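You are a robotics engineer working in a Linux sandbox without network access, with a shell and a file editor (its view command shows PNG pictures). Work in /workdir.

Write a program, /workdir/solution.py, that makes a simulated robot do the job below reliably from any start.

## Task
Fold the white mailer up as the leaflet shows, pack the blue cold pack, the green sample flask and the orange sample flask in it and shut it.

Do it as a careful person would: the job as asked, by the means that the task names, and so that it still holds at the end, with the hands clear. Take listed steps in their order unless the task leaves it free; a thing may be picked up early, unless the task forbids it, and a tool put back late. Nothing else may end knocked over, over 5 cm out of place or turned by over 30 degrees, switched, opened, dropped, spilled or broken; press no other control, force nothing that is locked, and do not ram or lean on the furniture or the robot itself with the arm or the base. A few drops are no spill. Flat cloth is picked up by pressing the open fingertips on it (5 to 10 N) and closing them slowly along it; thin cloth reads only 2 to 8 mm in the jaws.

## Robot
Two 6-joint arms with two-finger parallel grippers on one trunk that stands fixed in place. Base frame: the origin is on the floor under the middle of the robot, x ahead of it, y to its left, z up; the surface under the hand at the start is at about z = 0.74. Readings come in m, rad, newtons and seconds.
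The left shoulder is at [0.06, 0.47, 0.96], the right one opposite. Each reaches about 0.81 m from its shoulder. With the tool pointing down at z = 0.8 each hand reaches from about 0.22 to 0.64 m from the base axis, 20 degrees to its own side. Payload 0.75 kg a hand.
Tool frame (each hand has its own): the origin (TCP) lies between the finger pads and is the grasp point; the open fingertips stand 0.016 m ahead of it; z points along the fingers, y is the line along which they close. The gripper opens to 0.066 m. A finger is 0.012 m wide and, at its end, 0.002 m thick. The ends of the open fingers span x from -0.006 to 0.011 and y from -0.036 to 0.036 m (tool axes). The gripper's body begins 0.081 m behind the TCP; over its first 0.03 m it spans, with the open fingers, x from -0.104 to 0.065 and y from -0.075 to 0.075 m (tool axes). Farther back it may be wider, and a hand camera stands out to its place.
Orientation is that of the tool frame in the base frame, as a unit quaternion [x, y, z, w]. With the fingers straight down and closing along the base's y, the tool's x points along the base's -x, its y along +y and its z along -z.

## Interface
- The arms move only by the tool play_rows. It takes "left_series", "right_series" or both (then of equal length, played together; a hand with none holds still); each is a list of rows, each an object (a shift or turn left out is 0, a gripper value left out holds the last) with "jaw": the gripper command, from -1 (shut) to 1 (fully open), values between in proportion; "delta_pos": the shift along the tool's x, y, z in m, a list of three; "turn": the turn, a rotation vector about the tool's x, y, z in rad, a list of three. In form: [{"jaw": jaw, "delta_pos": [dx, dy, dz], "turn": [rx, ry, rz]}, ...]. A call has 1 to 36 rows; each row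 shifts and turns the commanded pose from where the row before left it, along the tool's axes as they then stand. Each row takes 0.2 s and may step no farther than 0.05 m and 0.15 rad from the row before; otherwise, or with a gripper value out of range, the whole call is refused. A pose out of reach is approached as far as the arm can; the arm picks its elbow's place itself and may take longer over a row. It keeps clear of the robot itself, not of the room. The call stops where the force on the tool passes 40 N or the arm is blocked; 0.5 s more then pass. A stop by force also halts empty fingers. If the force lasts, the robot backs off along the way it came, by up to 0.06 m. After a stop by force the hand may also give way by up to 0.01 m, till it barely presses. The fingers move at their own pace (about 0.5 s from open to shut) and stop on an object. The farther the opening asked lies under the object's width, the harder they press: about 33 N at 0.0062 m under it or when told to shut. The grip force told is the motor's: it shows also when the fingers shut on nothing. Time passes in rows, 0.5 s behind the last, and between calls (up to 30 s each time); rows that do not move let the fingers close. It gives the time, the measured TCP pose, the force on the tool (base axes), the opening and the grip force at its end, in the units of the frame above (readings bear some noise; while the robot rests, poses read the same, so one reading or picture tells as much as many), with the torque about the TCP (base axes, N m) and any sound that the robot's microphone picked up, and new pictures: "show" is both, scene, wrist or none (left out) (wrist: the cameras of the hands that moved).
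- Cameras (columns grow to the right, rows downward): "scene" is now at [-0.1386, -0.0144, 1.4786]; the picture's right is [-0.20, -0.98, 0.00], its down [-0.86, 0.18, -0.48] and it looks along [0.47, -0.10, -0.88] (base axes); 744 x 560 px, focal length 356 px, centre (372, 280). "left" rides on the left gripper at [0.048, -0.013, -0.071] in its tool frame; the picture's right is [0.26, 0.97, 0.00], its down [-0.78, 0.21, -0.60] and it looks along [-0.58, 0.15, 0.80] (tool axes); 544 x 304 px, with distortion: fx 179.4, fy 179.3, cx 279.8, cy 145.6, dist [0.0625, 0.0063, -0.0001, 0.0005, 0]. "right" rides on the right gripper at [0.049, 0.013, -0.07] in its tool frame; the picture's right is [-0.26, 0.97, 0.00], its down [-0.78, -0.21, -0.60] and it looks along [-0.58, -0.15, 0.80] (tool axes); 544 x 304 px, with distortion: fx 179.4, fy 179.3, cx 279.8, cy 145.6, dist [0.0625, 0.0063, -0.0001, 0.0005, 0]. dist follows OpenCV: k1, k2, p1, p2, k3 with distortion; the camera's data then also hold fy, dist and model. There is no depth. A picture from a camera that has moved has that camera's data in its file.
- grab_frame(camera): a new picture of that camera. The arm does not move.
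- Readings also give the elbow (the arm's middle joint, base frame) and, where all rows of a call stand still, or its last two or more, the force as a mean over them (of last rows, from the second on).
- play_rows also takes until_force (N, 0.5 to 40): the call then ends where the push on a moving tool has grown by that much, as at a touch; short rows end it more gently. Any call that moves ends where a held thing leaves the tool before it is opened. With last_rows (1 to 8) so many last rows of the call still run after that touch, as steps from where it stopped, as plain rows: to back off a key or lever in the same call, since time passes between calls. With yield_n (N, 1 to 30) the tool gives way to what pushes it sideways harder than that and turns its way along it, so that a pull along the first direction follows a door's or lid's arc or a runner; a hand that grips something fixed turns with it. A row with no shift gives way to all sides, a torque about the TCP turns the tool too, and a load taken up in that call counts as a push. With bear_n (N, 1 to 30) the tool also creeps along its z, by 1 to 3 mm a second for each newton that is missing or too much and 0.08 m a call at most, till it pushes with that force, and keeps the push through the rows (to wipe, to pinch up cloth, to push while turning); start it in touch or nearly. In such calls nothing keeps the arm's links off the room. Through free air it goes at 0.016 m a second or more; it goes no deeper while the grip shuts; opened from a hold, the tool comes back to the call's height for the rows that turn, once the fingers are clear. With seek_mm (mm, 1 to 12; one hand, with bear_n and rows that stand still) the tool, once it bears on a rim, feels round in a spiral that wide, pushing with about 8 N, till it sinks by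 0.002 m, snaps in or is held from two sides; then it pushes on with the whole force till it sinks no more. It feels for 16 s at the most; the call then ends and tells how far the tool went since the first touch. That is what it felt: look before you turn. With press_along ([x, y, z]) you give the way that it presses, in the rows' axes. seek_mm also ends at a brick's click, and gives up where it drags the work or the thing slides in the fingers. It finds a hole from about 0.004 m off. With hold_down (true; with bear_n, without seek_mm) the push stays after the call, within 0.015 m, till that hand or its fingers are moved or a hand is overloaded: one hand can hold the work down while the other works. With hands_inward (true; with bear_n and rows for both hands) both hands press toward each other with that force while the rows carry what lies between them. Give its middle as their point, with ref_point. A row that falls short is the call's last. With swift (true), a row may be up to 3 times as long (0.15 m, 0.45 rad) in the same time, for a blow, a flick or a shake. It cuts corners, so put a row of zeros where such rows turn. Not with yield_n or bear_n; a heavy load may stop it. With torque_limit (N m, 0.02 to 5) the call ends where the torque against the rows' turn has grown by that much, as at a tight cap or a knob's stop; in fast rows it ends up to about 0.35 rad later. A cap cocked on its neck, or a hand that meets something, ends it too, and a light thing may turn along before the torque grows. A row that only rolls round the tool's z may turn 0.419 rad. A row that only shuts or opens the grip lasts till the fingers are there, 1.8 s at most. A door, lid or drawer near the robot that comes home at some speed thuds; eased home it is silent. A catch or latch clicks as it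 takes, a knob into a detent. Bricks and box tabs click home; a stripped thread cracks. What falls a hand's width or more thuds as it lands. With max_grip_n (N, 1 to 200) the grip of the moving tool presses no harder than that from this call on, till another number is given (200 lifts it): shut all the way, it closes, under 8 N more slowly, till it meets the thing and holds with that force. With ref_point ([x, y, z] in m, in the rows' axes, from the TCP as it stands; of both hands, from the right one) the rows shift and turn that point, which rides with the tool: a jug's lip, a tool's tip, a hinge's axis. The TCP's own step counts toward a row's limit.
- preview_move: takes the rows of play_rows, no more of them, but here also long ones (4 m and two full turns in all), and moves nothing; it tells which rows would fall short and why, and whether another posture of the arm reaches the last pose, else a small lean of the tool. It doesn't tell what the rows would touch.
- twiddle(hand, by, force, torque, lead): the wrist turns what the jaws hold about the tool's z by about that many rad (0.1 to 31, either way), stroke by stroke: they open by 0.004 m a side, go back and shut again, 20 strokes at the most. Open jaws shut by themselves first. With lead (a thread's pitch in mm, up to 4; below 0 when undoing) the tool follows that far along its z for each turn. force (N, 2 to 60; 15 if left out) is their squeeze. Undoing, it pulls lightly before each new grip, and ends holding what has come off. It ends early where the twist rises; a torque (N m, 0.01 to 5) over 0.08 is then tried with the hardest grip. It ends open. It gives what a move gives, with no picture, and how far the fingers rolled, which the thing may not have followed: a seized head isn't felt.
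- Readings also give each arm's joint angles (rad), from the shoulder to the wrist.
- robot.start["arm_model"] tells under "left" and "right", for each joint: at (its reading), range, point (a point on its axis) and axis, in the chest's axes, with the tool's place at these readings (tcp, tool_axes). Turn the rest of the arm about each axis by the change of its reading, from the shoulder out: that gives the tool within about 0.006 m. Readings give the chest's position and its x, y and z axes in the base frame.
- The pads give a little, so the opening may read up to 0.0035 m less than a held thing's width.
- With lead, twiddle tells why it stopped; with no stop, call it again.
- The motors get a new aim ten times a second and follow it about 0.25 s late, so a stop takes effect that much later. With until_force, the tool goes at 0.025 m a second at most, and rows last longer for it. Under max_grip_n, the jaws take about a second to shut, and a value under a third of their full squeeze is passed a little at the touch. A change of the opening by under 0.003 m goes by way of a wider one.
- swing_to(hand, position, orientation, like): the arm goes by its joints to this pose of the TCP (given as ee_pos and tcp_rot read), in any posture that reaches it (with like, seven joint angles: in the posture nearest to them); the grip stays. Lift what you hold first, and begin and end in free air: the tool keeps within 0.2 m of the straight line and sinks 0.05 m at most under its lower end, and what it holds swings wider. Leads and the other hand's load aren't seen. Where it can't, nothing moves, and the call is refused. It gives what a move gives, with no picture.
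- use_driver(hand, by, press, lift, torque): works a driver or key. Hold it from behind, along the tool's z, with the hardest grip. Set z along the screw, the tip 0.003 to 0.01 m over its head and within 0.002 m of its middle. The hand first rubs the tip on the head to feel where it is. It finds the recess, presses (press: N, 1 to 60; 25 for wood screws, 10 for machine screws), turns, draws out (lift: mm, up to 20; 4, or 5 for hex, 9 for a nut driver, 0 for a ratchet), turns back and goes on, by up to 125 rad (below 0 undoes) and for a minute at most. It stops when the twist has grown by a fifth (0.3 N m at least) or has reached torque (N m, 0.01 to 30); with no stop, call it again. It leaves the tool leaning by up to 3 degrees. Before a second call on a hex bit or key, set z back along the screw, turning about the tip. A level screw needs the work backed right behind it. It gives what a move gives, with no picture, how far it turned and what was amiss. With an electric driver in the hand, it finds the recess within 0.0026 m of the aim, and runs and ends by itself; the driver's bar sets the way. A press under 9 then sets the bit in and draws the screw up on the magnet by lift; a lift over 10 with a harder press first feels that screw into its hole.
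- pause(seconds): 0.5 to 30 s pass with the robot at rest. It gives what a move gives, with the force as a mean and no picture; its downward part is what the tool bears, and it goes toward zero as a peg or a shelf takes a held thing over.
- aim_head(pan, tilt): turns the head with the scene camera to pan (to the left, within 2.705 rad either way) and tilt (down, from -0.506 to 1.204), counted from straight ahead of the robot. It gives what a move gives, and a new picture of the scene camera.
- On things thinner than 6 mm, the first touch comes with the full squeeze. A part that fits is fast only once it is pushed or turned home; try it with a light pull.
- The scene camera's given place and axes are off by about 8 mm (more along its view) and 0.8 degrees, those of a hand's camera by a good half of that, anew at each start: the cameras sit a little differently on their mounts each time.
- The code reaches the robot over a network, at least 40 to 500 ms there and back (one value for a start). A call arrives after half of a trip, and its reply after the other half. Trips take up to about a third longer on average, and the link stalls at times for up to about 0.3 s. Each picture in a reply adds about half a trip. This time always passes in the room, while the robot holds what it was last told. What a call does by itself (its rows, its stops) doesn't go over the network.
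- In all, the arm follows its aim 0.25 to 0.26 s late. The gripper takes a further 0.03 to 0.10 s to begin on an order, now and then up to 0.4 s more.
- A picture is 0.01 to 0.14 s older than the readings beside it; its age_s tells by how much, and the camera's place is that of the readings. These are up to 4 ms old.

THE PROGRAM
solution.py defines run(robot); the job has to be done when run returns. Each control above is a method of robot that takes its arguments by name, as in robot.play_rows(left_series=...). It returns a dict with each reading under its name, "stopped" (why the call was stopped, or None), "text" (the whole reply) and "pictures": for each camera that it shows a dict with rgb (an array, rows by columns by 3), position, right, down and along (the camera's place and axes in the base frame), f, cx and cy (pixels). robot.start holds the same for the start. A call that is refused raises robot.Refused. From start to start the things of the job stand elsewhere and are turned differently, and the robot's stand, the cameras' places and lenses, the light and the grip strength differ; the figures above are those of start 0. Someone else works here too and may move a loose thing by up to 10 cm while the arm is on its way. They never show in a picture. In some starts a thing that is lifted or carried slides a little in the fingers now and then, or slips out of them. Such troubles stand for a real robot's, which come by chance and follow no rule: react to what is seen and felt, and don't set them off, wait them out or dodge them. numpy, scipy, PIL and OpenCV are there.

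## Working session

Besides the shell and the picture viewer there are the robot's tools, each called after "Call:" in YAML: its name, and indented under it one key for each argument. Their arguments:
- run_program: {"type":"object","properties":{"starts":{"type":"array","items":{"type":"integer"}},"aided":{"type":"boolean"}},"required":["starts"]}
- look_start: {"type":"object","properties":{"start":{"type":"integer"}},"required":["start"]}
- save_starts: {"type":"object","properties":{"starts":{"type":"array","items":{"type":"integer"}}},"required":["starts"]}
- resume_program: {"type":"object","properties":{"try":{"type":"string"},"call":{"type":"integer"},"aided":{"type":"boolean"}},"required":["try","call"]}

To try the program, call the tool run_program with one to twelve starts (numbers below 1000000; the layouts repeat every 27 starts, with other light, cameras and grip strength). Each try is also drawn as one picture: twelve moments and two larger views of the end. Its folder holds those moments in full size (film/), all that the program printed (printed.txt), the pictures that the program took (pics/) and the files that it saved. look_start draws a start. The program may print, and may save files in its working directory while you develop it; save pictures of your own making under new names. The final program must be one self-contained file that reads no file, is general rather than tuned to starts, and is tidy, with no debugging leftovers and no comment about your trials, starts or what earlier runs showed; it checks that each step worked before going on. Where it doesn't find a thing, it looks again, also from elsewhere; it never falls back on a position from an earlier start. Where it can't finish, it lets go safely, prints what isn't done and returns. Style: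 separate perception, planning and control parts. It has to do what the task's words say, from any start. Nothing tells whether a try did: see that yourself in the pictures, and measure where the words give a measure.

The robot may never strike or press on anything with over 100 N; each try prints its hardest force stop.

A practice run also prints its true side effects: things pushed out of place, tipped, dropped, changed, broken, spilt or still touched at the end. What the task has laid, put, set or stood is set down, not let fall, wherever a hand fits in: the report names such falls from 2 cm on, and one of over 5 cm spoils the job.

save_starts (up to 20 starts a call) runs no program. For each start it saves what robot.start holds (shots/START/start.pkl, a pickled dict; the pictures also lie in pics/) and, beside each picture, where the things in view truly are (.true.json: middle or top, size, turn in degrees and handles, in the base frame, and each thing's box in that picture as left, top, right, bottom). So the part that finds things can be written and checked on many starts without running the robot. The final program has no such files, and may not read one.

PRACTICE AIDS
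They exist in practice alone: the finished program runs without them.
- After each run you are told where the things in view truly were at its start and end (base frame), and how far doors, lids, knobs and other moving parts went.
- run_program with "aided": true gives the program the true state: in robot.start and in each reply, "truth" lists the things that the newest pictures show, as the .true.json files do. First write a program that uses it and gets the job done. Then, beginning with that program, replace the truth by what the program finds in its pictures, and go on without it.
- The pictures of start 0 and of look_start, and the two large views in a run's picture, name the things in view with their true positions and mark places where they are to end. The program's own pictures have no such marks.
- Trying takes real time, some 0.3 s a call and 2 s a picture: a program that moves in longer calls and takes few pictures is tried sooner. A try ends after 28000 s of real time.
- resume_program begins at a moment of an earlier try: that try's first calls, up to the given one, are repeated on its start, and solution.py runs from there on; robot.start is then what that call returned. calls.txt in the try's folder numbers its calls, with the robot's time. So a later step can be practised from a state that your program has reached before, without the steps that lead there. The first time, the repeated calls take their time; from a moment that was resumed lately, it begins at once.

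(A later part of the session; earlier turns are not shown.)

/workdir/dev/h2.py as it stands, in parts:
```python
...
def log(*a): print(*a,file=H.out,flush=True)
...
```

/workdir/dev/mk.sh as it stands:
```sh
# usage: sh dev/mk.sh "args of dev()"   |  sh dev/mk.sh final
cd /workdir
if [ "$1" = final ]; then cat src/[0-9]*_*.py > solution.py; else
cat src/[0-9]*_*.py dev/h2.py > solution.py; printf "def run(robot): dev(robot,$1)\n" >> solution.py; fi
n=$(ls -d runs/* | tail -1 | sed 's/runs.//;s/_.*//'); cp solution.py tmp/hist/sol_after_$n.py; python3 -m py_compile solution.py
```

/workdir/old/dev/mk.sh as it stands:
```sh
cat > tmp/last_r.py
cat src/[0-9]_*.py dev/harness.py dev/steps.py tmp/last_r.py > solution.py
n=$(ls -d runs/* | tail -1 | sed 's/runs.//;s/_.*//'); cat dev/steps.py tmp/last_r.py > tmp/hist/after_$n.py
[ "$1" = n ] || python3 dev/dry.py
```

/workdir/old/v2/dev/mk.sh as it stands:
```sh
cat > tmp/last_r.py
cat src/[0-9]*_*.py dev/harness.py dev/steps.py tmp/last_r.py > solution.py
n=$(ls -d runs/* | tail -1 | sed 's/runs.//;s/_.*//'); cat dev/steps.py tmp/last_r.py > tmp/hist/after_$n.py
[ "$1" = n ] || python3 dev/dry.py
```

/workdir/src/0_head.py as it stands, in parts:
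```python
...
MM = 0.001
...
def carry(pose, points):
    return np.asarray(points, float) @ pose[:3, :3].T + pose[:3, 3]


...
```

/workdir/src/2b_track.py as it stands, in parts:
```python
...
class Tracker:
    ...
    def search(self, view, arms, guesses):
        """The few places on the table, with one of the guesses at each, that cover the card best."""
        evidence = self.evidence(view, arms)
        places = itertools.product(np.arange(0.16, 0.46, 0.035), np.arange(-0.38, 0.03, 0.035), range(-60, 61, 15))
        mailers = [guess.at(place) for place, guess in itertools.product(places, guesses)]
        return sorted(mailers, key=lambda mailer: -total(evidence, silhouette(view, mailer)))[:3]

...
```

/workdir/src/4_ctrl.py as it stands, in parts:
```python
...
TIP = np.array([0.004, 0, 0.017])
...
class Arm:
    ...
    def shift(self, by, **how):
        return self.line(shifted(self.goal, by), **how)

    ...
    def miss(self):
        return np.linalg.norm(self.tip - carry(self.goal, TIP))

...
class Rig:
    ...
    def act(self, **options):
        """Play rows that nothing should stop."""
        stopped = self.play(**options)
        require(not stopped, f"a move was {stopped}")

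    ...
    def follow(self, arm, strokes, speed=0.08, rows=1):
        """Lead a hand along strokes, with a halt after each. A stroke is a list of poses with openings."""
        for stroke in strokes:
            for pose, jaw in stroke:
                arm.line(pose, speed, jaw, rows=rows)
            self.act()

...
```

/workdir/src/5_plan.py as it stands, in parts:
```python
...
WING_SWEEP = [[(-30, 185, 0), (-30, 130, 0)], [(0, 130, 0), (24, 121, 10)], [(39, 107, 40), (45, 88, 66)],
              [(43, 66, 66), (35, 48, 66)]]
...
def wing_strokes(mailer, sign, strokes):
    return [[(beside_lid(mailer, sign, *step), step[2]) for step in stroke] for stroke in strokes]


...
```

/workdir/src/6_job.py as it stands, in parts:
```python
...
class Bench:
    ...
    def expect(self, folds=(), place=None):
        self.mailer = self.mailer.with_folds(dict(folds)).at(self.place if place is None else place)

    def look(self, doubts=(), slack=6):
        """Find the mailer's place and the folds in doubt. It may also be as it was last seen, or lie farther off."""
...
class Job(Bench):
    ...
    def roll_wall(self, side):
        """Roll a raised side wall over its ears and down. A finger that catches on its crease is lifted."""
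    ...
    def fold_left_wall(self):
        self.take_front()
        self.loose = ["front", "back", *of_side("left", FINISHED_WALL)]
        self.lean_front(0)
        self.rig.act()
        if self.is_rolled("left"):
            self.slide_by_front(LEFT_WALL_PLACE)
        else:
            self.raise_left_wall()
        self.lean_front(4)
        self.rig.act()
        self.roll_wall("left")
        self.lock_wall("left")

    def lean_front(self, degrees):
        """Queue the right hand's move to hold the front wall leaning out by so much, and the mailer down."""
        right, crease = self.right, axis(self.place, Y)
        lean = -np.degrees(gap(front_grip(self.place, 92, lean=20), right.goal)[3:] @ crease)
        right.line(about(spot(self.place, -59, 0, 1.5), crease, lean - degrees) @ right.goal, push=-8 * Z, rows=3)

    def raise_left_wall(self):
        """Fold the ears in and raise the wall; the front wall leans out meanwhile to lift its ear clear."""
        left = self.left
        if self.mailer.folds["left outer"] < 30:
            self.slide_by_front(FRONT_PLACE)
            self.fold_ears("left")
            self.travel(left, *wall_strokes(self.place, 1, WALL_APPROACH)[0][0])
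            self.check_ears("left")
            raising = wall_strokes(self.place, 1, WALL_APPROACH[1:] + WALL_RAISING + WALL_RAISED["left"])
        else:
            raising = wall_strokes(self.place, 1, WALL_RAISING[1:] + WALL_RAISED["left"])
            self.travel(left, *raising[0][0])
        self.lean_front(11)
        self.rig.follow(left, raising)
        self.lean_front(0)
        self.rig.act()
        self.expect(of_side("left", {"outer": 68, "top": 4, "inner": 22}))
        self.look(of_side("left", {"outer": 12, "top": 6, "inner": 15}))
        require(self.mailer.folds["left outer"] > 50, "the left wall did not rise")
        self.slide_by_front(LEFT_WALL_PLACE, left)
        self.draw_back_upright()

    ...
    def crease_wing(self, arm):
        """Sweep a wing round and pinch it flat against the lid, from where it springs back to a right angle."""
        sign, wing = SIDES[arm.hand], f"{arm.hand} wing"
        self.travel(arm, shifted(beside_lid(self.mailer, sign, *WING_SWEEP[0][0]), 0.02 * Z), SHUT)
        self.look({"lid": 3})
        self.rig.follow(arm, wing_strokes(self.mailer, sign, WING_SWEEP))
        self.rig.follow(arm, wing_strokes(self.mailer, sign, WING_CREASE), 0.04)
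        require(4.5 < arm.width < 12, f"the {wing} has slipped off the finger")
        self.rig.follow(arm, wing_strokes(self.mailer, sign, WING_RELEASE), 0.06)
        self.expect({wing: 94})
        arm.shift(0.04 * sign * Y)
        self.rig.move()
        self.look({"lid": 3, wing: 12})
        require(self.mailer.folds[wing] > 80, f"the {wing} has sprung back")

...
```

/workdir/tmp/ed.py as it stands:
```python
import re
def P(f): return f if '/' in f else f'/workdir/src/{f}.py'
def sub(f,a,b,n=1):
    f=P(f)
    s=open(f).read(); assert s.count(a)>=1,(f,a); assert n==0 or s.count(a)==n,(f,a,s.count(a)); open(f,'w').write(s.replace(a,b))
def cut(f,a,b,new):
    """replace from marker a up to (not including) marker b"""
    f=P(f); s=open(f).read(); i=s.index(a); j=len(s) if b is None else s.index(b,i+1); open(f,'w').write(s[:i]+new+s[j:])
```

```bash
cd /workdir && for d in runs/125_*; do echo "== $d"; grep '^T' $d/log.txt | cut -c1-150; done; awk '/step 5/,0' runs/125_start2050/log.txt | cut -c1-190 | sed -n 18,62p; grep 'left_wall>roll_wall' runs/125_start2033/log.txt | cut -c1-120
```

```text
== runs/125_start2033
T #393 TROUBLE fold_wings>crease_wing: the left wing has slipped off the finger
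== runs/125_start2046
== runs/125_start2047
== runs/125_start2048
T #353 TROUBLE pack>set_in>travel: a move was stopped in row 13 (right hand): the held thing left the tool; the commanded pose is now the measured one
== runs/125_start2049
== runs/125_start2050
T #126 TROUBLE fold_front>slide_by_handle: the blank has slipped in the fingers
T #218 TROUBLE fold_left_wall>lock_wall>check_wall: the left wall has sprung back
T #248 TROUBLE fold_left_wall>lock_wall>check_wall: the left wall has sprung back
T #278 TROUBLE fold_left_wall>lock_wall>check_wall: the left wall has sprung back
T #308 TROUBLE fold_left_wall>lock_wall>check_wall: the left wall has sprung back
T #339 TROUBLE fold_left_wall>roll_wall: the left wall does not roll over
T FAILED fold the left wall over its ears the left wall does not roll over
== runs/125_start2051
== runs/125_start2052
T #358 TROUBLE pack>set_in>travel: a move was stopped in row 10 (right hand): the held thing left the tool; the commanded pose is now the measured one
== runs/125_start2053
T #316 TROUBLE pack>set_in>travel: a move was stopped in row 9 (right hand): the held thing left the tool; the commanded pose is now the measured one
== runs/125_start2054
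== runs/125_start2055
== runs/125_start2056
 #171 raise_left_wall>fold_ears L7 [20 84 89] e[5 4 -6] F[6 -15 -4] w0.0 
 #172 raise_left_wall>travel L12 [-10 274 131] e[0 -1 1] F[6 -6 -2] w0.0 
L #173 t321 fold_left_wall>raise_left_wall>check_ears (361 -188 0.8) err (1 0 0.1) LFe=73/80 LBe=70/nan B=78/78 Li=10/22 mis 0.0 | RBe=-27 Lt=0
 #174 fold_left_wall>raise_left_wall L8 [-11 273 16] e[-1 -2 1] F[-4 3 6] w0.0 R8 [-69 -57 45] e[2 -3 3] F[4 -3 7] w2.4 
 #175 fold_left_wall>raise_left_wall L3 [-4 230 17] e[6 2 2] F[-6 9 7] w0.0 
 #176 fold_left_wall>raise_left_wall L2 [-4 219 37] e[6 4 1] F[0 3 -5] w0.0 
 #177 fold_left_wall>raise_left_wall L3 [-6 186 55] e[4 1 3] F[-4 7 1] w0.0 
 #178 fold_left_wall>raise_left_wall L2 [-6 163 53] e[4 3 -1] F[-5 10 3] w0.0 
 #179 fold_left_wall>raise_left_wall L2 [-1 146 59] e[9 5 4] F[-7 12 8] w0.0 
 #180 fold_left_wall>raise_left_wall L3 [2 127 72] e[12 4 5] F[-4 10 8] w0.0 
 #181 fold_left_wall>raise_left_wall L4 [-8 130 87] e[2 3 -8] F[1 0 -6] w0.0 
 #182 fold_left_wall>raise_left_wall R3 [-60 -57 46] e[3 -3 3] F[-6 -8 19] w2.0 
L #183 t336 fold_left_wall>raise_left_wall (364 -192 -2.7) err (2 -0 -0.0) Lo=63/65 Lt=4/2 Li=22/23 mis 0.001 | LFe=88 LBe=83 RBe=-28
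 #184 raise_left_wall>slide_by_front L10 [-88 195 93] e[2 2 -2] F[6 -7 -4] w0.0 R10 [-114 4 45] e[10 -3 2] F[0 -10 14] w2.6 
L #185 t340 fold_left_wall>raise_left_wall>slide_by_front (315 -126 -0.5) err (2 0 0.1) mis 0.001 | LFe=86 LBe=82 RBe=-28
 #186 raise_left_wall>draw_back_upright L12 [69 154 99] e[2 2 -1] F[-7 6 2] w66.2 
 #187 raise_left_wall>draw_back_upright L3 [71 114 111] e[4 4 -1] F[-6 8 2] w66.1 
 #188 raise_left_wall>draw_back_upright L3 [35 111 111] e[6 1 -1] F[8 -6 -4] w66.1 
 #189 raise_left_wall>draw_back_upright L1 [26 112 111] e[6 2 -1] F[9 -6 -3] w66.2 
 #190 raise_left_wall>draw_back_upright L4 [36 155 97] e[1 -1 -1] F[6 -7 -6] w66.2 
 #191 raise_left_wall>draw_back_upright L3 [-3 155 90] e[1 -1 -2] F[7 -6 -4] w0.0 
 #192 raise_left_wall>draw_back_upright L9 [-7 130 86] e[3 2 0] F[-5 8 2] w0.0 
L #193 t354 fold_left_wall>raise_left_wall>draw_back_upright (315 -125 -0.8) err (2 0 -0.4) B=91/92 Lo=63/66 mis 0.0 | LFe=86 LBe=89 RBe=-28 Li=26
 #194 fold_left_wall R3 [-69 -59 44] e[7 -3 2] F[7 1 5] w3.1 
 #195 fold_left_wall>roll_wall L3 [-8 110 87] e[5 2 2] F[-5 9 2] w30.3 
 #196 fold_left_wall>roll_wall L2 [-7 100 84] e[4 4 1] F[-6 13 4] w33.5 
 #197 fold_left_wall>roll_wall L1 [-3 91 80] e[7 3 4] F[-6 13 5] w31.8 
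 #198 fold_left_wall>roll_wall L1 [-3 86 75] e[7 -1 9] F[-4 11 7] w24.9 
 #199 fold_left_wall>roll_wall L2 [-5 82 60] e[5 -3 6] F[-4 10 4] w23.7 
 #200 fold_left_wall>roll_wall L2 [-8 79 39] e[2 -3 3] F[-6 13 3] w30.7 
 #201 fold_left_wall>roll_wall L2 [-8 77 21] e[2 -2 3] F[-5 10 4] w37.9 
L #202 t368 fold_left_wall>roll_wall (312 -125 -1.1) err (1 1 -0.2) B=90/91 mis 0.0 | F=81 RBe=-28 Lt=70
 #203 fold_left_wall>lock_wall L1 [-7 85 19] e[3 -2 2] F[-6 11 1] w46.3 
 #204 fold_left_wall>lock_wall L4 [-9 87 17] e[1 0 0] F[-2 2 4] w14.8 
 #205 fold_left_wall>lock_wall L7 [-9 90 25] e[1 3 -14] F[4 -9 -11] w8.9 
 #206 fold_left_wall>lock_wall L9 [-9 87 17] e[1 0 0] F[-3 7 5] w9.1 
 #207 fold_left_wall>lock_wall L5 [-9 87 31] e[1 0 -8] F[1 -2 -6] w18.1 
 #208 fold_left_wall>lock_wall L12 [-7 87 21] e[3 0 4] F[0 2 7] w10.0 
 #209 fold_left_wall>lock_wall L5 [-10 86 32] e[0 -1 -7] F[0 -2 -7] w17.9 
 #210 fold_left_wall>lock_wall L12 [-8 87 26] e[2 0 9] F[-6 14 12] w9.2 
 #211 fold_left_wall>lock_wall L5 [-10 86 36] e[0 -1 -3] F[7 -15 -3] w18.5 
 #212 fold_left_wall>lock_wall L12 [-8 87 27] e[2 0 10] F[-1 4 11] w9.5 
 #213 fold_left_wall>lock_wall L5 [-11 87 34] e[-1 0 -5] F[3 -7 -6] w18.4 
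 #214 fold_left_wall>lock_wall L12 [-10 87 17] e[0 0 0] F[-2 6 2] w9.1 
 #215 fold_left_wall>lock_wall L5 [-10 87 34] e[0 0 -5] F[0 -2 -6] w17.9 
 #176 fold_left_wall>roll_wall L3 [-11 110 85] e[2 2 0] F[-4 12 3] w29.8 
 #177 fold_left_wall>roll_wall L2 [-8 100 83] e[3 4 0] F[-6 16 4] w33.0 
 #178 fold_left_wall>roll_wall L1 [-5 92 79] e[5 4 3] F[-6 16 5] w31.5 
 #179 fold_left_wall>roll_wall L1 [-5 86 73] e[5 -1 7] F[-4 12 6] w24.7 
 #180 fold_left_wall>roll_wall L2 [-6 82 59] e[4 -3 5] F[-5 12 4] w22.7 
 #181 fold_left_wall>roll_wall L2 [-9 79 40] e[1 -3 4] F[-5 14 3] w31.4 
 #182 fold_left_wall>roll_wall L2 [-9 78 20] e[1 -1 2] F[-6 15 3] w38.5 
L #183 t308 fold_left_wall>roll_wall (307 -125 0.7) err (1 -1 -0.5) B=85/87 mis 0.0 | F=85 RBe=-25 Lt=96 Li=60
```

```bash
cd /workdir && awk '/step 4/,/#173/' runs/125_start2050/log.txt | cut -c1-185; echo; echo NORMAL; awk '/step 4/,/step 5/' runs/125_start2051/log.txt | cut -c1-185
```

```text
S ck#123 t224 real 200 step 4: fold up the front wall
  route fold_front>travel right legs 2 lack 0 ends [24, 40] 0.1s
 #124 fold_front>travel R18 [38 -238 189] e[-2 2 -1] F[6 0 1] w65.5 
 #125 fold_front>slide_by_handle L5 [30 244 44] e[0 -6 3] F[-3 1 4] w2.2 
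L #126 t231 fold_front>slide_by_handle (339 -191 -6.9) err (7 -1 -0.3) Lo=-5/-0 Lt=16/6 Li=36/40 mis 0.001 | B=86
T #126 TROUBLE fold_front>slide_by_handle: the blank has slipped in the fingers
 #127 stand_clear>let_go R4 [-54 -268 246] e[-2 0 -3] F[1 0 -5] w65.5 
 #128 rest>travel R6 [51 -255 209] e[-1 -1 -1] F[-5 0 -1] w65.5 
 #129 stand_clear>let_go L4 [-7 248 89] e[2 -3 -1] F[6 -6 -6] w27.2 
 #130 rest>travel L9 [-67 386 218] e[-1 0 -2] F[2 0 -5] w66.3 
L #131 t240  (333 -192 -6.1) err (-0 0 0.1) Lo=-0/nan Lt=3/nan Li=22/22 tip=0/nan B=84/nan lid=-6/-8 mis 0.001 |
 #132 take_handle>travel L7 [-1 237 66] e[-1 1 1] F[-5 6 3] w66.3 
 #133 take_handle>feel_table L2 [-1 227 21] e[-1 -1 0] F[-6 6 3] w66.3 
 #134 take_handle>feel_table L2 [0 227 15] e[0 -1 0] F[-2 1 6] w65.2 
 #135 fold_front>take_handle L2 [1 218 16] e[1 1 1] F[-6 14 11] w65.9 
 #136 fold_front>take_handle L2 [-5 208 31] e[-5 -8 0] F[7 -8 -5] w65.9 
 #137 fold_front>take_handle L2 [-1 204 39] e[-1 -6 3] F[1 -1 4] w65.9 
 #138 take_handle>pinch L4 [0 207 37] e[0 -3 1] F[0 -2 3] w2.0 
 #139 fold_front>travel L8 [1 203 40] e[1 -2 -1] F[0 2 -4] w2.2 R8 [39 -239 190] e[-1 1 0] F[8 1 0] w65.5 
 #140 fold_front>slide_by_handle L2 [3 215 39] e[-3 -4 -2] F[3 -5 0] w2.2 
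L #141 t256 fold_front>slide_by_handle (357 -186 -1.1) err (0 -0 0.2) Lo=-1/-0 Lt=13/7 Li=35/41 mis 0.001 |
 #142 fold_front>travel R7 [-81 -172 201] e[-1 -2 1] F[5 2 1] w65.5 
 #143 fold_front L5 [27 210 64] e[3 -2 2] F[-9 6 3] w2.2 R5 [-107 -60 148] e[1 -2 -1] F[0 -6 1] w65.5 
 #144 fold_front R5 [-70 -61 86] e[1 -3 0] F[0 -1 -7] w65.5 
 #145 fold_front>pinch R3 [-69 -59 88] e[2 -1 2] F[-1 1 -1] w3.3 
 #146 fold_front L4 [20 212 56] e[3 0 -1] F[10 -7 -4] w2.2 R4 [-70 -58 76] e[2 0 1] F[-4 -4 4] w3.0 
 #147 fold_front L4 [12 212 49] e[3 0 -2] F[8 -5 -4] w2.2 R4 [-65 -57 62] e[3 1 -1] F[-4 -3 4] w3.0 
 #148 fold_front L4 [4 211 42] e[3 0 1] F[8 -6 -5] w2.2 R4 [-50 -57 51] e[8 1 8] F[-5 -6 20] w2.4 
 #149 fold_front L1 [3 212 40] e[2 1 -1] F[5 -7 -3] w2.3 
 #150 fold_front R7 [-55 -55 46] e[3 3 3] F[4 5 0] w5.9 
 #151 fold_front>pinch R2 [-55 -55 46] e[3 3 3] F[5 6 1] w2.6 
 #152 fold_front>let_go L4 [2 241 76] e[1 1 0] F[6 -6 -6] w27.2 
 #153 fold_front>settle_front R2 [-55 -57 46] e[3 1 3] F[3 4 4] w2.1 
L #154 t278 fold_front>settle_front (362 -185 0.4) err (1 1 0.3) F=88/89 B=86/87 Li=11/22 mis 0.0 | RBe=-27 Lt=0
S ck#155 t280 real 243 step 5: fold the left wall over its ears
 #156 fold_left_wall R3 [-62 -57 46] e[2 0 3] F[3 4 4] w2.4 
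 #157 fold_ears>travel L14 [-87 183 67] e[1 1 -1] F[0 0 -4] w0.0 
 #158 raise_left_wall>fold_ears L5 [-86 123 27] e[2 1 -1] F[-4 8 4] w0.0 
 #159 raise_left_wall>fold_ears L9 [-15 96 26] e[1 1 -2] F[-7 10 4] w0.0 
 #160 raise_left_wall>fold_ears L5 [-28 56 26] e[10 4 -2] F[-5 14 4] w0.0 
 #161 raise_left_wall>fold_ears L9 [-12 159 63] e[0 -2 -5] F[7 -10 -4] w0.0 
 #162 fold_ears>travel L4 [99 171 65] e[2 0 -2] F[-8 6 4] w0.0 
 #163 raise_left_wall>fold_ears L5 [97 110 27] e[0 -1 0] F[-12 11 4] w0.0 
 #164 raise_left_wall>fold_ears L6 [50 133 23] e[1 1 -4] F[9 -7 -7] w0.0 
 #165 raise_left_wall>fold_ears L6 [20 92 26] e[4 3 -1] F[-7 12 4] w0.0 
 #166 raise_left_wall>fold_ears L7 [19 175 64] e[0 -2 -3] F[8 -8 -6] w0.0 
  route fold_ears>travel left legs 2 lack 0 ends [40, 40] 0.1s
 #167 fold_ears>travel L14 [45 191 82] e[0 0 0] F[-4 7 2] w0.0 
 #168 raise_left_wall>fold_ears L5 [45 131 43] e[0 0 1] F[-4 9 3] w0.0 
 #169 raise_left_wall>fold_ears L6 [24 90 32] e[8 3 2] F[-4 12 5] w0.0 
 #170 raise_left_wall>fold_ears L4 [34 56 28] e[0 2 -2] F[-9 17 3] w0.0 
 #171 raise_left_wall>fold_ears L7 [20 84 89] e[5 4 -6] F[6 -15 -4] w0.0 
 #172 raise_left_wall>travel L12 [-10 274 131] e[0 -1 1] F[6 -6 -2] w0.0 
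L #173 t321 fold_left_wall>raise_left_wall>check_ears (361 -188 0.8) err (1 0 0.1) LFe=73/80 LBe=70/nan B=78/78 Li=10/22 mis 0.0 | RBe=-27 Lt=0

NORMAL
S ck#130 t200 real 190 step 4: fold up the front wall
  route fold_front>travel right legs 2 lack 0 ends [15, 40] 0.1s
 #131 fold_front>travel R19 [40 -238 191] e[0 2 1] F[7 -1 1] w65.9 
 #132 fold_front>slide_by_handle L5 [39 246 42] e[1 -2 1] F[0 -1 4] w1.8 
L #133 t206 fold_front>slide_by_handle (349 -182 -2.2) err (2 -1 0.5) Lo=1/2 Lt=14/8 Li=34/39 mis 0.0 | LBe=-34
 #134 fold_front>travel R7 [-82 -168 202] e[-2 2 2] F[5 3 1] w65.9 
 #135 fold_front L5 [29 208 62] e[1 -1 0] F[-8 4 3] w1.8 R5 [-108 -61 146] e[0 -3 -3] F[-1 -6 1] w65.9 
 #136 fold_front R5 [-97 -60 89] e[-26 -2 3] F[-1 2 4] w65.9  !! right hand out of reach, approached as far as the arm can: row 3 (row 3: the arm would meet the robot's body; short by 0
 #137 fold_front R2 [-71 -63 83] e[0 -5 -3] F[-1 -1 -6] w65.9 
 #138 fold_front>pinch R3 [-70 -60 86] e[1 -2 0] F[0 -2 0] w2.5 
 #139 fold_front L4 [23 208 55] e[3 -1 -2] F[9 -6 -5] w1.8 R4 [-72 -60 75] e[0 -2 0] F[-4 -4 5] w2.7 
 #140 fold_front L4 [15 208 49] e[2 0 -2] F[8 -6 -4] w2.1 R4 [-67 -61 60] e[1 -3 -3] F[-5 -5 5] w2.3 
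 #141 fold_front L4 [5 208 39] e[0 0 -2] F[7 -4 -3] w1.8 R4 [-56 -60 42] e[2 -2 -1] F[-4 -4 10] w1.9 
 #142 fold_front L1 [4 209 38] e[-1 1 -3] F[6 -5 -3] w2.1 
 #143 fold_front R7 [-59 -58 40] e[-1 0 -3] F[4 5 0] w3.8 
 #144 fold_front>pinch R2 [-59 -58 40] e[-1 0 -3] F[5 6 0] w2.1 
 #145 fold_front>let_go L4 [4 237 73] e[0 0 -3] F[6 -6 -5] w27.2 
 #146 fold_front>settle_front R2 [-58 -62 40] e[0 -4 -3] F[4 4 1] w1.9 
L #147 t226 fold_front>settle_front (351 -184 -0.8) err (2 -1 0.6) F=90/91 B=86/87 Li=6/20 mis 0.001 | LBe=-26 Lt=0
S ck#148 t227 real 213 step 5: fold the left wall over its ears
```

```bash
cd /workdir && sed -n 1,200p dev/h2.py | grep -n "def \|truth" | head -40; cat > tmp/fs.py <<'E'
import glob,re,numpy as np,sys
rows=[]
for f in sorted(glob.glob('runs/12[1-9]_*/log.txt')+glob.glob('runs/13[0-9]_*/log.txt')):
    if len(sys.argv)>1 and int(f[5:8])<int(sys.argv[1]): continue
    L=open(f).read().split('\n')
    i=next((k for k,l in enumerate(L) if 'fold_left_wall>roll_wall' in l),None)
    if i is None: continue
    pre=next(l for l in L[i::-1] if re.search(r' R\d+ \[',l))
    j=next((k for k,l in enumerate(L) if l.startswith('L') and 'fold_left_wall>roll_wall' in l),None)
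    if j is None: continue
    m=re.search(r' R\d+ \[(.*?)\] e\[(.*?)\] F\[(.*?)\] w([\d.]+)',pre)
    rows.append((float(m[1].split()[0]),f[5:18],m[0],re.sub(r'.*err','err',L[j])))
for r in sorted(rows): print(*r[1:])
E
python3 tmp/fs.py | sed 's/RBe=-[0-9]*//;s/mis 0.0[0-9]*//'
```

```text
10:def tplace(r):
11:    T={t['name']:t for t in r.get('truth',[])}
19:def tang(r):
20:    T={t['name']:t for t in r.get('truth',[])}
22:def pl(p): return '-' if p is None else f'({p[0]*1e3:.0f} {p[1]*1e3:.0f} {p[2]:.1f})'
24:def log(*a): print(*a,file=H.out,flush=True)
25:def gauged(p):
28:def where(depth=2):
31:def tstr(r):
32:    p=tplace(r); T={t['name']:t for t in r.get('truth',[])}
35:    def __init__(s,robot): s._r=robot; s.start=robot.start; s.Refused=robot.Refused
36:    def __getattr__(s,name):
38:        def call(**k):
55:                    pickle.dump(dict(n=H.n,cam=c,pic=p,pose=pose,truth=r.get('truth'),arms={h:(a.pose,a.width*MM,a.q) for h,a in job.arms.items()},gauge=H.gauge,
68:    def persistent_id(s,o):
73:    def persistent_load(s,i):
75:def checkpoint(job,index):
79:def _wrap(cls,name):
80:    def deco(g):
84:def _(f,s,*a):
87:def _(f,job,doubts=(),*a,**k):
95:def spot_item(view,palette,item,*a):
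96:    r=_spot(view,palette,item,*a); t=[t for t in H.last.get('truth',[]) if t['name'] in item.name]; p=gauged([*t[0]['centre'][:2],t[0]['yaw']]) if t else None
99:def require(c,complaint):
103:def _(f,s,pose):
107:def layout(s):
111:def dev(robot,stop=None,watch=(),tries=5,n=None,inject={}):
125:        def once():
125_start2050  R3 [-69 -59 44] e[7 -3 2] F[7 1 5] w3.1 err (1 1 -0.2) B=90/91  | F=81  Lt=70
125_start2047  R3 [-68 -62 39] e[2 -8 -4] F[6 2 3] w2.3 err (-0 -1 0.2) B=89/90  | F=84 Lt=92 Li=62
123_start2031  R3 [-66 -62 39] e[3 -6 -4] F[6 3 1] w2.1 err (2 1 -0.3) B=87/89  | F=86 Lt=98 Li=58
125_start2033  R3 [-66 -62 41] e[1 -6 -2] F[7 2 0] w2.0 err (1 -1 -0.5) B=85/87  | F=85  Lt=96 Li=60
125_start2051  R3 [-66 -62 39] e[4 -7 -4] F[8 2 2] w2.1 err (3 1 -0.8) B=89/90  | F=85 Li=59
125_start2052  R3 [-66 -64 38] e[-3 -8 -5] F[6 3 -2] w1.8 err (4 0 -1.4) B=85/86  | Lt=98 Li=56
121_start2000  R3 [-65 -59 43] e[5 -4 0] F[7 2 2] w1.9 err (2 -0 -0.4) B=91/90  | F=85  Lt=93 Li=58
121_start2014  R3 [-65 -64 42] e[2 -6 -1] F[6 4 0] w1.8 err (3 0 -1.0) B=81/82  |  Lt=68
121_start2021  R3 [-65 -61 41] e[1 -6 -2] F[6 2 3] w2.0 err (1 -1 -0.3) B=87/88  |  Lt=98 Li=57
122_start2009  R3 [-65 -65 38] e[1 -9 -5] F[6 4 1] w1.8 err (2 0 -0.5) B=89/90  | Lt=98 Li=56
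124_start2040  R3 [-65 -61 41] e[0 -8 -2] F[6 1 2] w1.9 err (1 -2 -0.5) B=89/91  | F=86 Lt=98 Li=56
125_start2049  R3 [-65 -59 42] e[0 -3 -1] F[6 3 1] w1.9 err (1 0 -0.2) B=88/89  | F=87 Lt=98 Li=54
125_start2053  R3 [-65 -61 39] e[0 -8 -4] F[7 2 4] w2.0 err (4 -1 -1.3) B=87/89  | Lt=98 Li=54
125_start2054  R3 [-65 -59 42] e[5 -4 -1] F[7 2 2] w2.0 err (2 -1 -0.6) B=88/89  | F=85 Lt=94 Li=61
122_start2002  R3 [-64 -59 42] e[1 -5 -1] F[6 3 1] w1.9 err (2 1 -0.8) B=89/90  | Lt=98 Li=56
122_start2013  R3 [-64 -63 39] e[1 -9 -4] F[6 4 2] w2.0 err (1 2 -0.7) B=89/90  | Lt=98 Li=56
123_start2029  R3 [-64 -56 42] e[6 -3 -1] F[7 1 5] w2.0 err (1 -2 0.1) B=88/89  | F=85 Lt=94 Li=60
124_start2033  R3 [-64 -61 39] e[2 -6 -4] F[6 2 0] w2.1 err (3 -1 -1.0) B=90/91  |  Lt=97 Li=58
124_start2035  R3 [-64 -59 40] e[2 -6 -3] F[5 3 1] w1.8 err (2 0 -0.8) B=89/90  |  Lt=98 Li=56
124_start2036  R3 [-64 -61 39] e[0 -9 -4] F[6 2 0] w1.7 err (0 -0 -0.0) B=88/90  | F=87 Lt=98 Li=56
124_start2045  R3 [-64 -57 42] e[7 -5 -1] F[7 2 3] w1.8 err (1 -0 -0.3) B=91/91  | F=86 Lt=96 Li=56
121_start2012  R3 [-63 -59 38] e[0 -6 -5] F[5 4 4] w1.8 err (1 -1 0.0) B=87/88  | F=87 Lt=98 Li=55
121_start2013  R3 [-63 -63 38] e[3 -7 -5] F[6 2 2] w1.9 err (2 2 -0.3) B=87/88  | Li=56
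121_start2015  R3 [-63 -61 40] e[0 -5 -3] F[6 3 5] w1.9 err (0 -1 -0.1) B=86/87  | F=86 Lt=98 Li=55
121_start2017  R3 [-63 -65 37] e[0 -7 -6] F[7 4 1] w1.9 err (3 -0 -0.7) B=84/86  | Lt=98 Li=58
121_start2018  R3 [-63 -60 42] e[2 -6 -1] F[6 2 2] w1.9 err (0 1 0.1) B=85/86  | F=86 Lt=97 Li=55
121_start2019  R3 [-63 -62 42] e[-1 -4 -1] F[6 4 0] w1.9 err (2 0 -0.8) B=85/86  | Lt=98 Li=60
121_start2020  R3 [-63 -63 39] e[2 -7 -4] F[7 2 3] w1.9 err (1 -0 -0.0) B=90/90  | F=86  Lt=98 Li=56
122_start2014  R3 [-63 -62 37] e[1 -7 -6] F[7 2 -3] w2.1 err (3 0 -1.3) B=86/87  | Lt=98 Li=54
123_start2023  R3 [-63 -64 35] e[-3 -8 -8] F[6 3 -1] w2.1 err (1 0 0.0) B=84/86  | F=87 Lt=97 Li=61
123_start2030  R3 [-63 -62 38] e[4 -9 -5] F[7 3 0] w2.2 err (1 -2 -0.5) B=88/90  | F=86 Lt=98 Li=55
123_start2041  R3 [-63 -62 36] e[-2 -9 -7] F[5 4 -4] w2.2 err (2 -2 -0.4) B=87/88  | F=87 Lt=98 Li=55
124_start2038  R3 [-63 -58 40] e[1 -6 -3] F[6 2 0] w1.9 err (-0 -1 -0.2) B=86/87  |  Li=56
124_start2039  R3 [-63 -66 37] e[-5 -10 -7] F[6 4 0] w2.0 err (1 -0 -0.2) B=85/86  | Lt=98 Li=56
124_start2042  R3 [-63 -62 40] e[6 -6 -3] F[8 1 3] w1.8 err (1 -2 -0.2) B=88/89  | F=85 Lt=96 Li=58
124_start2043  R3 [-63 -64 39] e[5 -8 -4] F[7 2 3] w2.2 err (2 -0 -0.6) B=89/90  | F=86  Lt=98 Li=56
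124_start2044  R3 [-63 -63 39] e[3 -7 -4] F[8 2 2] w2.0 err (2 -1 -0.6) B=90/91  | F=86 Lt=98 Li=56
125_start2046  R3 [-63 -62 41] e[2 -4 -2] F[5 2 1] w1.9 err (1 1 -0.1) B=86/87  | F=86  Lt=98 Li=57
125_start2048  R3 [-63 -62 42] e[0 -4 -1] F[5 4 -1] w2.3 err (-1 -0 0.5) B=89/90  | F=86 Lt=98 Li=58
125_start2056  R3 [-63 -61 41] e[1 -5 -2] F[7 3 0] w2.3 err (1 1 -0.3) B=85/86  | Lt=98 Li=58
121_start2003  R3 [-62 -62 39] e[1 -4 -4] F[6 2 0] w2.3 err (-2 0 0.7) B=89/90  | F=85  Lt=96 Li=60
121_start2016  R3 [-62 -60 40] e[0 -5 -3] F[6 4 0] w2.1 err (-0 1 -0.0) B=87/88  | F=86 Lt=98 Li=57
123_start2025  R3 [-62 -59 42] e[1 -6 -1] F[7 3 0] w2.0 err (1 -1 -0.5) B=88/89  | F=86  Lt=98 Li=57
123_start2026  R3 [-62 -62 37] e[1 -9 -6] F[6 3 0] w2.0 err (1 -2 -0.6) B=86/88  | F=88 Lt=98 Li=53
123_start2027  R3 [-62 -63 40] e[5 -8 -3] F[6 0 3] w2.0 err (0 -1 -0.2) B=89/90  | F=86 Lt=96 Li=56
123_start2028  R3 [-62 -63 37] e[1 -8 -6] F[6 4 0] w1.9 err (1 -0 -0.4) B=86/87  | F=87  Lt=98 Li=56
123_start2032  R3 [-62 -60 40] e[3 -4 -3] F[5 4 3] w1.9 err (1 0 -0.3) B=85/86  | F=86 Lt=98 Li=56
124_start2034  R3 [-62 -62 40] e[5 -6 -3] F[6 2 3] w2.0 err (-1 -0 0.0) B=90/90  | F=86 Lt=98 Li=56
125_start2055  R3 [-62 -60 39] e[-1 -7 -4] F[7 2 0] w2.1 err (0 -1 -0.2) B=88/89  | F=87  Lt=98 Li=57
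123_start2022  R3 [-61 -62 38] e[-1 -8 -6] F[6 3 -1] w1.9 err (-1 -1 0.1) B=86/87  | F=87 Lt=98 Li=54
123_start2024  R3 [-61 -61 39] e[6 -8 -4] F[7 2 2] w1.9 err (-2 -3 -0.8) B=90/90  | F=85 Li=59
124_start2037  R3 [-61 -61 39] e[0 -5 -4] F[5 3 2] w2.2 err (2 0 -0.6) B=84/86  | F=87 Lt=97 Li=57
```

```bash
cd /workdir && cat > tmp/e2.py <<'E'
import sys; sys.path.insert(0,'tmp')
from ed import *
sub('6_job','''        self.lean_front(4)
        self.rig.act()
        self.roll_wall("left")
''','''        self.trim_front()
        self.roll_wall("left")
''')
sub('6_job','''    def raise_left_wall(self):
''','''    def trim_front(self):
        """Lean the front wall out just enough for a side wall to pass. Any more would lift its ear too high."""
        lean = 3
        self.expect({"front": 87})
        for _ in range(4):
            self.lean_front(lean)
            self.rig.act()
            self.look({"front": 4})
            too_steep = self.mailer.folds["front"] - 86.5
            if abs(too_steep) < 2:
                return
            lean += np.clip(too_steep, -3, 2)

    def raise_left_wall(self):
''')
E
python3 tmp/e2.py && sh dev/mk.sh "stop=6"; sed -n 111,150p dev/h2.py; grep -A9 'crease_wing>travel' runs/125_start2033/log.txt | head -12 | cut -c1-150; for d in runs/12[345]_*; do grep 'fold_wings>crease_wing L' $d/log.txt | sed -n 1,4p | sed 's/.*L[0-9] \[/[/;s/ F\[.*//' | tr '\n' ' '; echo ${d#runs/}; done
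```

```text
def dev(robot,stop=None,watch=(),tries=5,n=None,inject={}):
    H.out=open('log.txt','w'); H.px=Proxy(robot); H.watch=watch; first=0; s=robot.start
    if s['time_s']>5:
        key=np.r_[s['left_ee_pos'],s['right_ee_pos'],s['time_s']*1e-4]
        d,f=min((np.linalg.norm(pickle.load(open(f,'rb'))-key),f) for f in glob.glob('/workdir/runs/*/key*.pkl'))
        ck=Up(open(f.replace('key','ck'),'rb')).load(); job,first,H.n,H.gauge=ck['job'],ck['index'],ck['n'],ck['gauge']; log('S resumed',f,round(d,4)); job.__dict__.setdefault('last_seen',job.mailer)
        for a in job.arms.values(): a.take(s)
    else: job=Job(H.px)
    H.inject=[list(i) for i in inject.get(layout(s) if s['time_s']<5 else None,inject.get('all',()))]
    H.job=job; steps=job.steps(); stop=first+n if n else stop
    for i,(name,step) in list(enumerate(steps))[first:stop]:
        if i>first: checkpoint(job,i)
        log(f'S ck#{H.n} t{H.t:.0f} real {time.time()-H.t0:.0f} step {i}: {name}')
        count=[0]
        def once():
            count[0]+=1
            if count[0]>tries: raise StopIteration
            try: return step()
            except (ArithmeticError,ValueError,cv2.error): log('T NUMERIC',traceback.format_exc()); raise
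        try: c=job.attempt(once)
        except StopIteration: c='gave up'
        except Exception: log('T CRASH',traceback.format_exc()); return
        if i==0 and not c and tplace(H.last) is not None: H.gauge=on_table(job.place)@inverse(on_table(tplace(H.last))); log('S blank',pl(job.place),'true',pl(tplace(H.last)))
        if c: log('T FAILED',name,c); print('FAILED',name,c); return
    if stop: checkpoint(job,stop)
    job.rig.view('scene'); log(f'S END ck#{H.n-1} t{H.t:.0f} real {time.time()-H.t0:.0f}',tstr(H.last))
 #386 crease_wing>travel L13 [100 187 136] e[-1 2 -5] F[-9 5 2] w0.3 
L #387 t658 fold_wings>crease_wing (357 -85 0.2) err (4 -1 -0.1) lid=-5/-5 mis 0.008 0.008 |
 #388 fold_wings>crease_wing L6 [98 130 117] e[-3 0 -4] F[-12 7 2] w0.3 
 #389 fold_wings>crease_wing L4 [58 125 123] e[5 4 -6] F[12 -5 -5] w9.8 
 #390 fold_wings>crease_wing L3 [70 98 124] e[11 10 -4] F[-7 12 2] w65.2 
 #391 fold_wings>crease_wing L4 [93 71 121] e[24 23 -5] F[-9 22 6] w65.8 
 #392 fold_wings>crease_wing L3 [86 56 123] e[16 12 -3] F[0 8 2] w0.0 
 #393 fold_wings>crease_wing L3 [86 56 123] e[16 12 -3] F[0 7 3] w0.0 
T #393 TROUBLE fold_wings>crease_wing: the left wing has slipped off the finger
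 #394 stand_clear>let_go L5 [90 104 153] e[0 -1 -4] F[11 -8 -3] w24.9 
--
 #404 crease_wing>travel L13 [100 185 140] e[-1 0 -1] F[-7 3 2] w0.0 
[99 129 119] e[-2 -1 -2] [58 125 122] e[5 4 -7] [62 91 124] e[2 3 -4] [67 48 123] e[-3 0 -3] 123_start2022
[100 129 120] e[-1 -1 -1] [60 128 124] e[8 7 -5] [73 99 124] e[14 11 -4] [95 72 122] e[26 24 -4] 123_start2023
[100 129 117] e[-3 -1 -2] [58 126 123] e[3 5 -6] [66 95 124] e[4 7 -4] [69 49 122] e[-2 1 -4] 123_start2024
[97 129 119] e[-3 -1 -3] [57 127 122] e[5 6 -6] [58 89 125] e[-1 1 -3] [67 49 123] e[-1 1 -3] 123_start2025
[100 130 118] e[-1 0 -3] [58 128 122] e[6 7 -7] [61 91 125] e[2 3 -3] [68 51 122] e[-1 3 -4] 123_start2026
[98 130 120] e[-2 0 -2] [57 127 125] e[6 6 -3] [59 91 125] e[1 3 -2] [64 48 121] e[-4 0 -5] 123_start2027
[99 129 120] e[-2 -1 -1] [58 127 124] e[5 6 -5] [68 97 124] e[8 9 -4] [67 47 124] e[-3 -1 -2] 123_start2028
[99 129 118] e[-2 -1 -3] [59 126 123] e[7 5 -6] [60 91 125] e[1 3 -3] [68 49 122] e[-1 1 -4] 123_start2029
[98 129 119] e[-2 -1 -3] [58 126 123] e[6 5 -6] [60 92 125] e[1 4 -3] [66 48 121] e[-3 0 -5] 123_start2030
[98 128 121] e[-2 -2 -1] [57 125 124] e[5 4 -5] [64 94 126] e[5 6 -2] [68 48 124] e[-1 0 -2] 123_start2031
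[97 129 119] e[-3 -1 -3] [57 125 123] e[5 4 -6] [59 90 125] e[0 2 -3] [68 49 121] e[-1 1 -5] 123_start2032
[100 129 117] e[-2 -1 -4] [57 126 123] e[4 5 -6] [66 94 124] e[6 6 -4] [67 48 122] e[-3 0 -4] 123_start2041
[99 129 121] e[-1 -1 -1] [59 126 125] e[7 5 -4] [66 95 125] e[7 7 -3] [66 48 123] e[-3 0 -3] 124_start2033
[97 129 120] e[-1 -1 -3] [56 127 124] e[6 6 -4] [58 93 124] e[1 5 -3] [66 49 122] e[-1 1 -4] 124_start2034
[98 128 118] e[-3 -2 -3] [59 125 123] e[6 4 -6] [59 90 124] e[-1 2 -4] [68 49 121] e[-1 1 -5] 124_start2035
[99 130 119] e[-2 0 -2] [60 127 125] e[7 6 -4] [65 94 124] e[5 6 -4] [71 51 123] e[1 3 -3] 124_start2036
[100 129 118] e[-1 -1 -3] [59 127 123] e[6 6 -6] [63 91 125] e[3 3 -3] [68 48 122] e[-2 0 -4] 124_start2037
[100 130 118] e[-1 0 -3] [60 127 123] e[7 6 -6] [67 96 123] e[7 8 -5] [68 50 121] e[-2 2 -5] 124_start2038
[99 129 119] e[-3 -1 -1] [58 125 126] e[4 4 -3] [59 90 127] e[-2 2 -1] [68 48 123] e[-3 0 -3] 124_start2039
[99 130 121] e[-1 0 -1] [56 126 124] e[5 5 -4] [60 92 124] e[2 4 -4] [65 48 122] e[-3 0 -4] 124_start2040
[99 131 118] e[-1 1 -4] [58 127 123] e[6 6 -6] [60 92 123] e[1 4 -5] [69 51 121] e[0 3 -5] 124_start2042
[99 130 125] e[-2 0 4] [57 126 129] e[5 5 0] [59 91 130] e[0 3 2] [67 50 127] e[-2 2 1] 124_start2043
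[95 129 119] e[-4 -1 -3] [57 126 122] e[6 5 -6] [58 90 125] e[0 2 -2] [67 50 121] e[-1 2 -5] 124_start2044
[98 130 120] e[-1 0 -2] [55 127 122] e[4 6 -6] [59 92 123] e[1 4 -4] [65 49 122] e[-3 1 -4] 124_start2045
[98 130 117] e[-3 0 -4] [58 125 123] e[5 4 -6] [70 98 124] e[11 10 -4] [93 71 121] e[24 23 -5] 125_start2033
[97 130 120] e[-2 0 -3] [58 127 123] e[8 6 -5] [65 96 124] e[8 8 -3] [66 49 121] e[-1 1 -5] 125_start2046
[98 130 119] e[-2 0 -3] [57 127 123] e[6 6 -5] [68 98 124] e[10 10 -4] [66 48 121] e[-2 0 -5] 125_start2047
[99 129 120] e[-2 -1 -1] [58 126 123] e[6 5 -6] [61 92 124] e[2 4 -4] [67 49 122] e[-2 1 -4] 125_start2048
[99 129 121] e[-2 -1 0] [57 125 123] e[5 4 -6] [60 90 126] e[1 2 -2] [69 49 122] e[0 1 -4] 125_start2049
125_start2050
[96 129 120] e[-3 -1 -3] [55 127 123] e[5 6 -5] [57 92 125] e[0 4 -2] [64 49 122] e[-3 1 -4] 125_start2051
[98 128 119] e[-3 -2 -2] [58 125 124] e[6 4 -5] [58 89 124] e[-1 1 -4] [68 49 123] e[-1 1 -3] 125_start2052
[100 128 119] e[-2 -2 -1] [58 124 124] e[5 3 -5] [63 91 127] e[3 3 -1] [68 48 123] e[-2 0 -3] 125_start2053
[96 129 119] e[-3 -1 -3] [58 125 124] e[7 4 -4] [58 90 124] e[0 2 -3] [68 50 122] e[0 2 -4] 125_start2054
[97 129 119] e[-3 -1 -3] [57 126 122] e[6 5 -6] [62 91 124] e[4 3 -4] [67 49 121] e[-1 1 -5] 125_start2055
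[99 129 118] e[-3 -1 -2] [59 126 122] e[5 5 -7] [70 97 125] e[9 9 -3] [68 48 122] e[-3 0 -4] 125_start2056
```

```bash
cd /workdir && cat > tmp/e3.py <<'E'
import sys; sys.path.insert(0,'tmp')
from ed import *
sub('6_job','''        self.rig.follow(arm, wing_strokes(self.mailer, sign, WING_SWEEP))
''','''        for stroke in wing_strokes(self.mailer, sign, WING_SWEEP):
            self.rig.follow(arm, [stroke])
            if arm.miss() > 10 * MM:
                arm.shift(0.7 * (carry(arm.goal, TIP) - arm.tip))
                self.rig.act()
''')
E
python3 tmp/e3.py && sh dev/mk.sh ""
```

```text
(no output)
```

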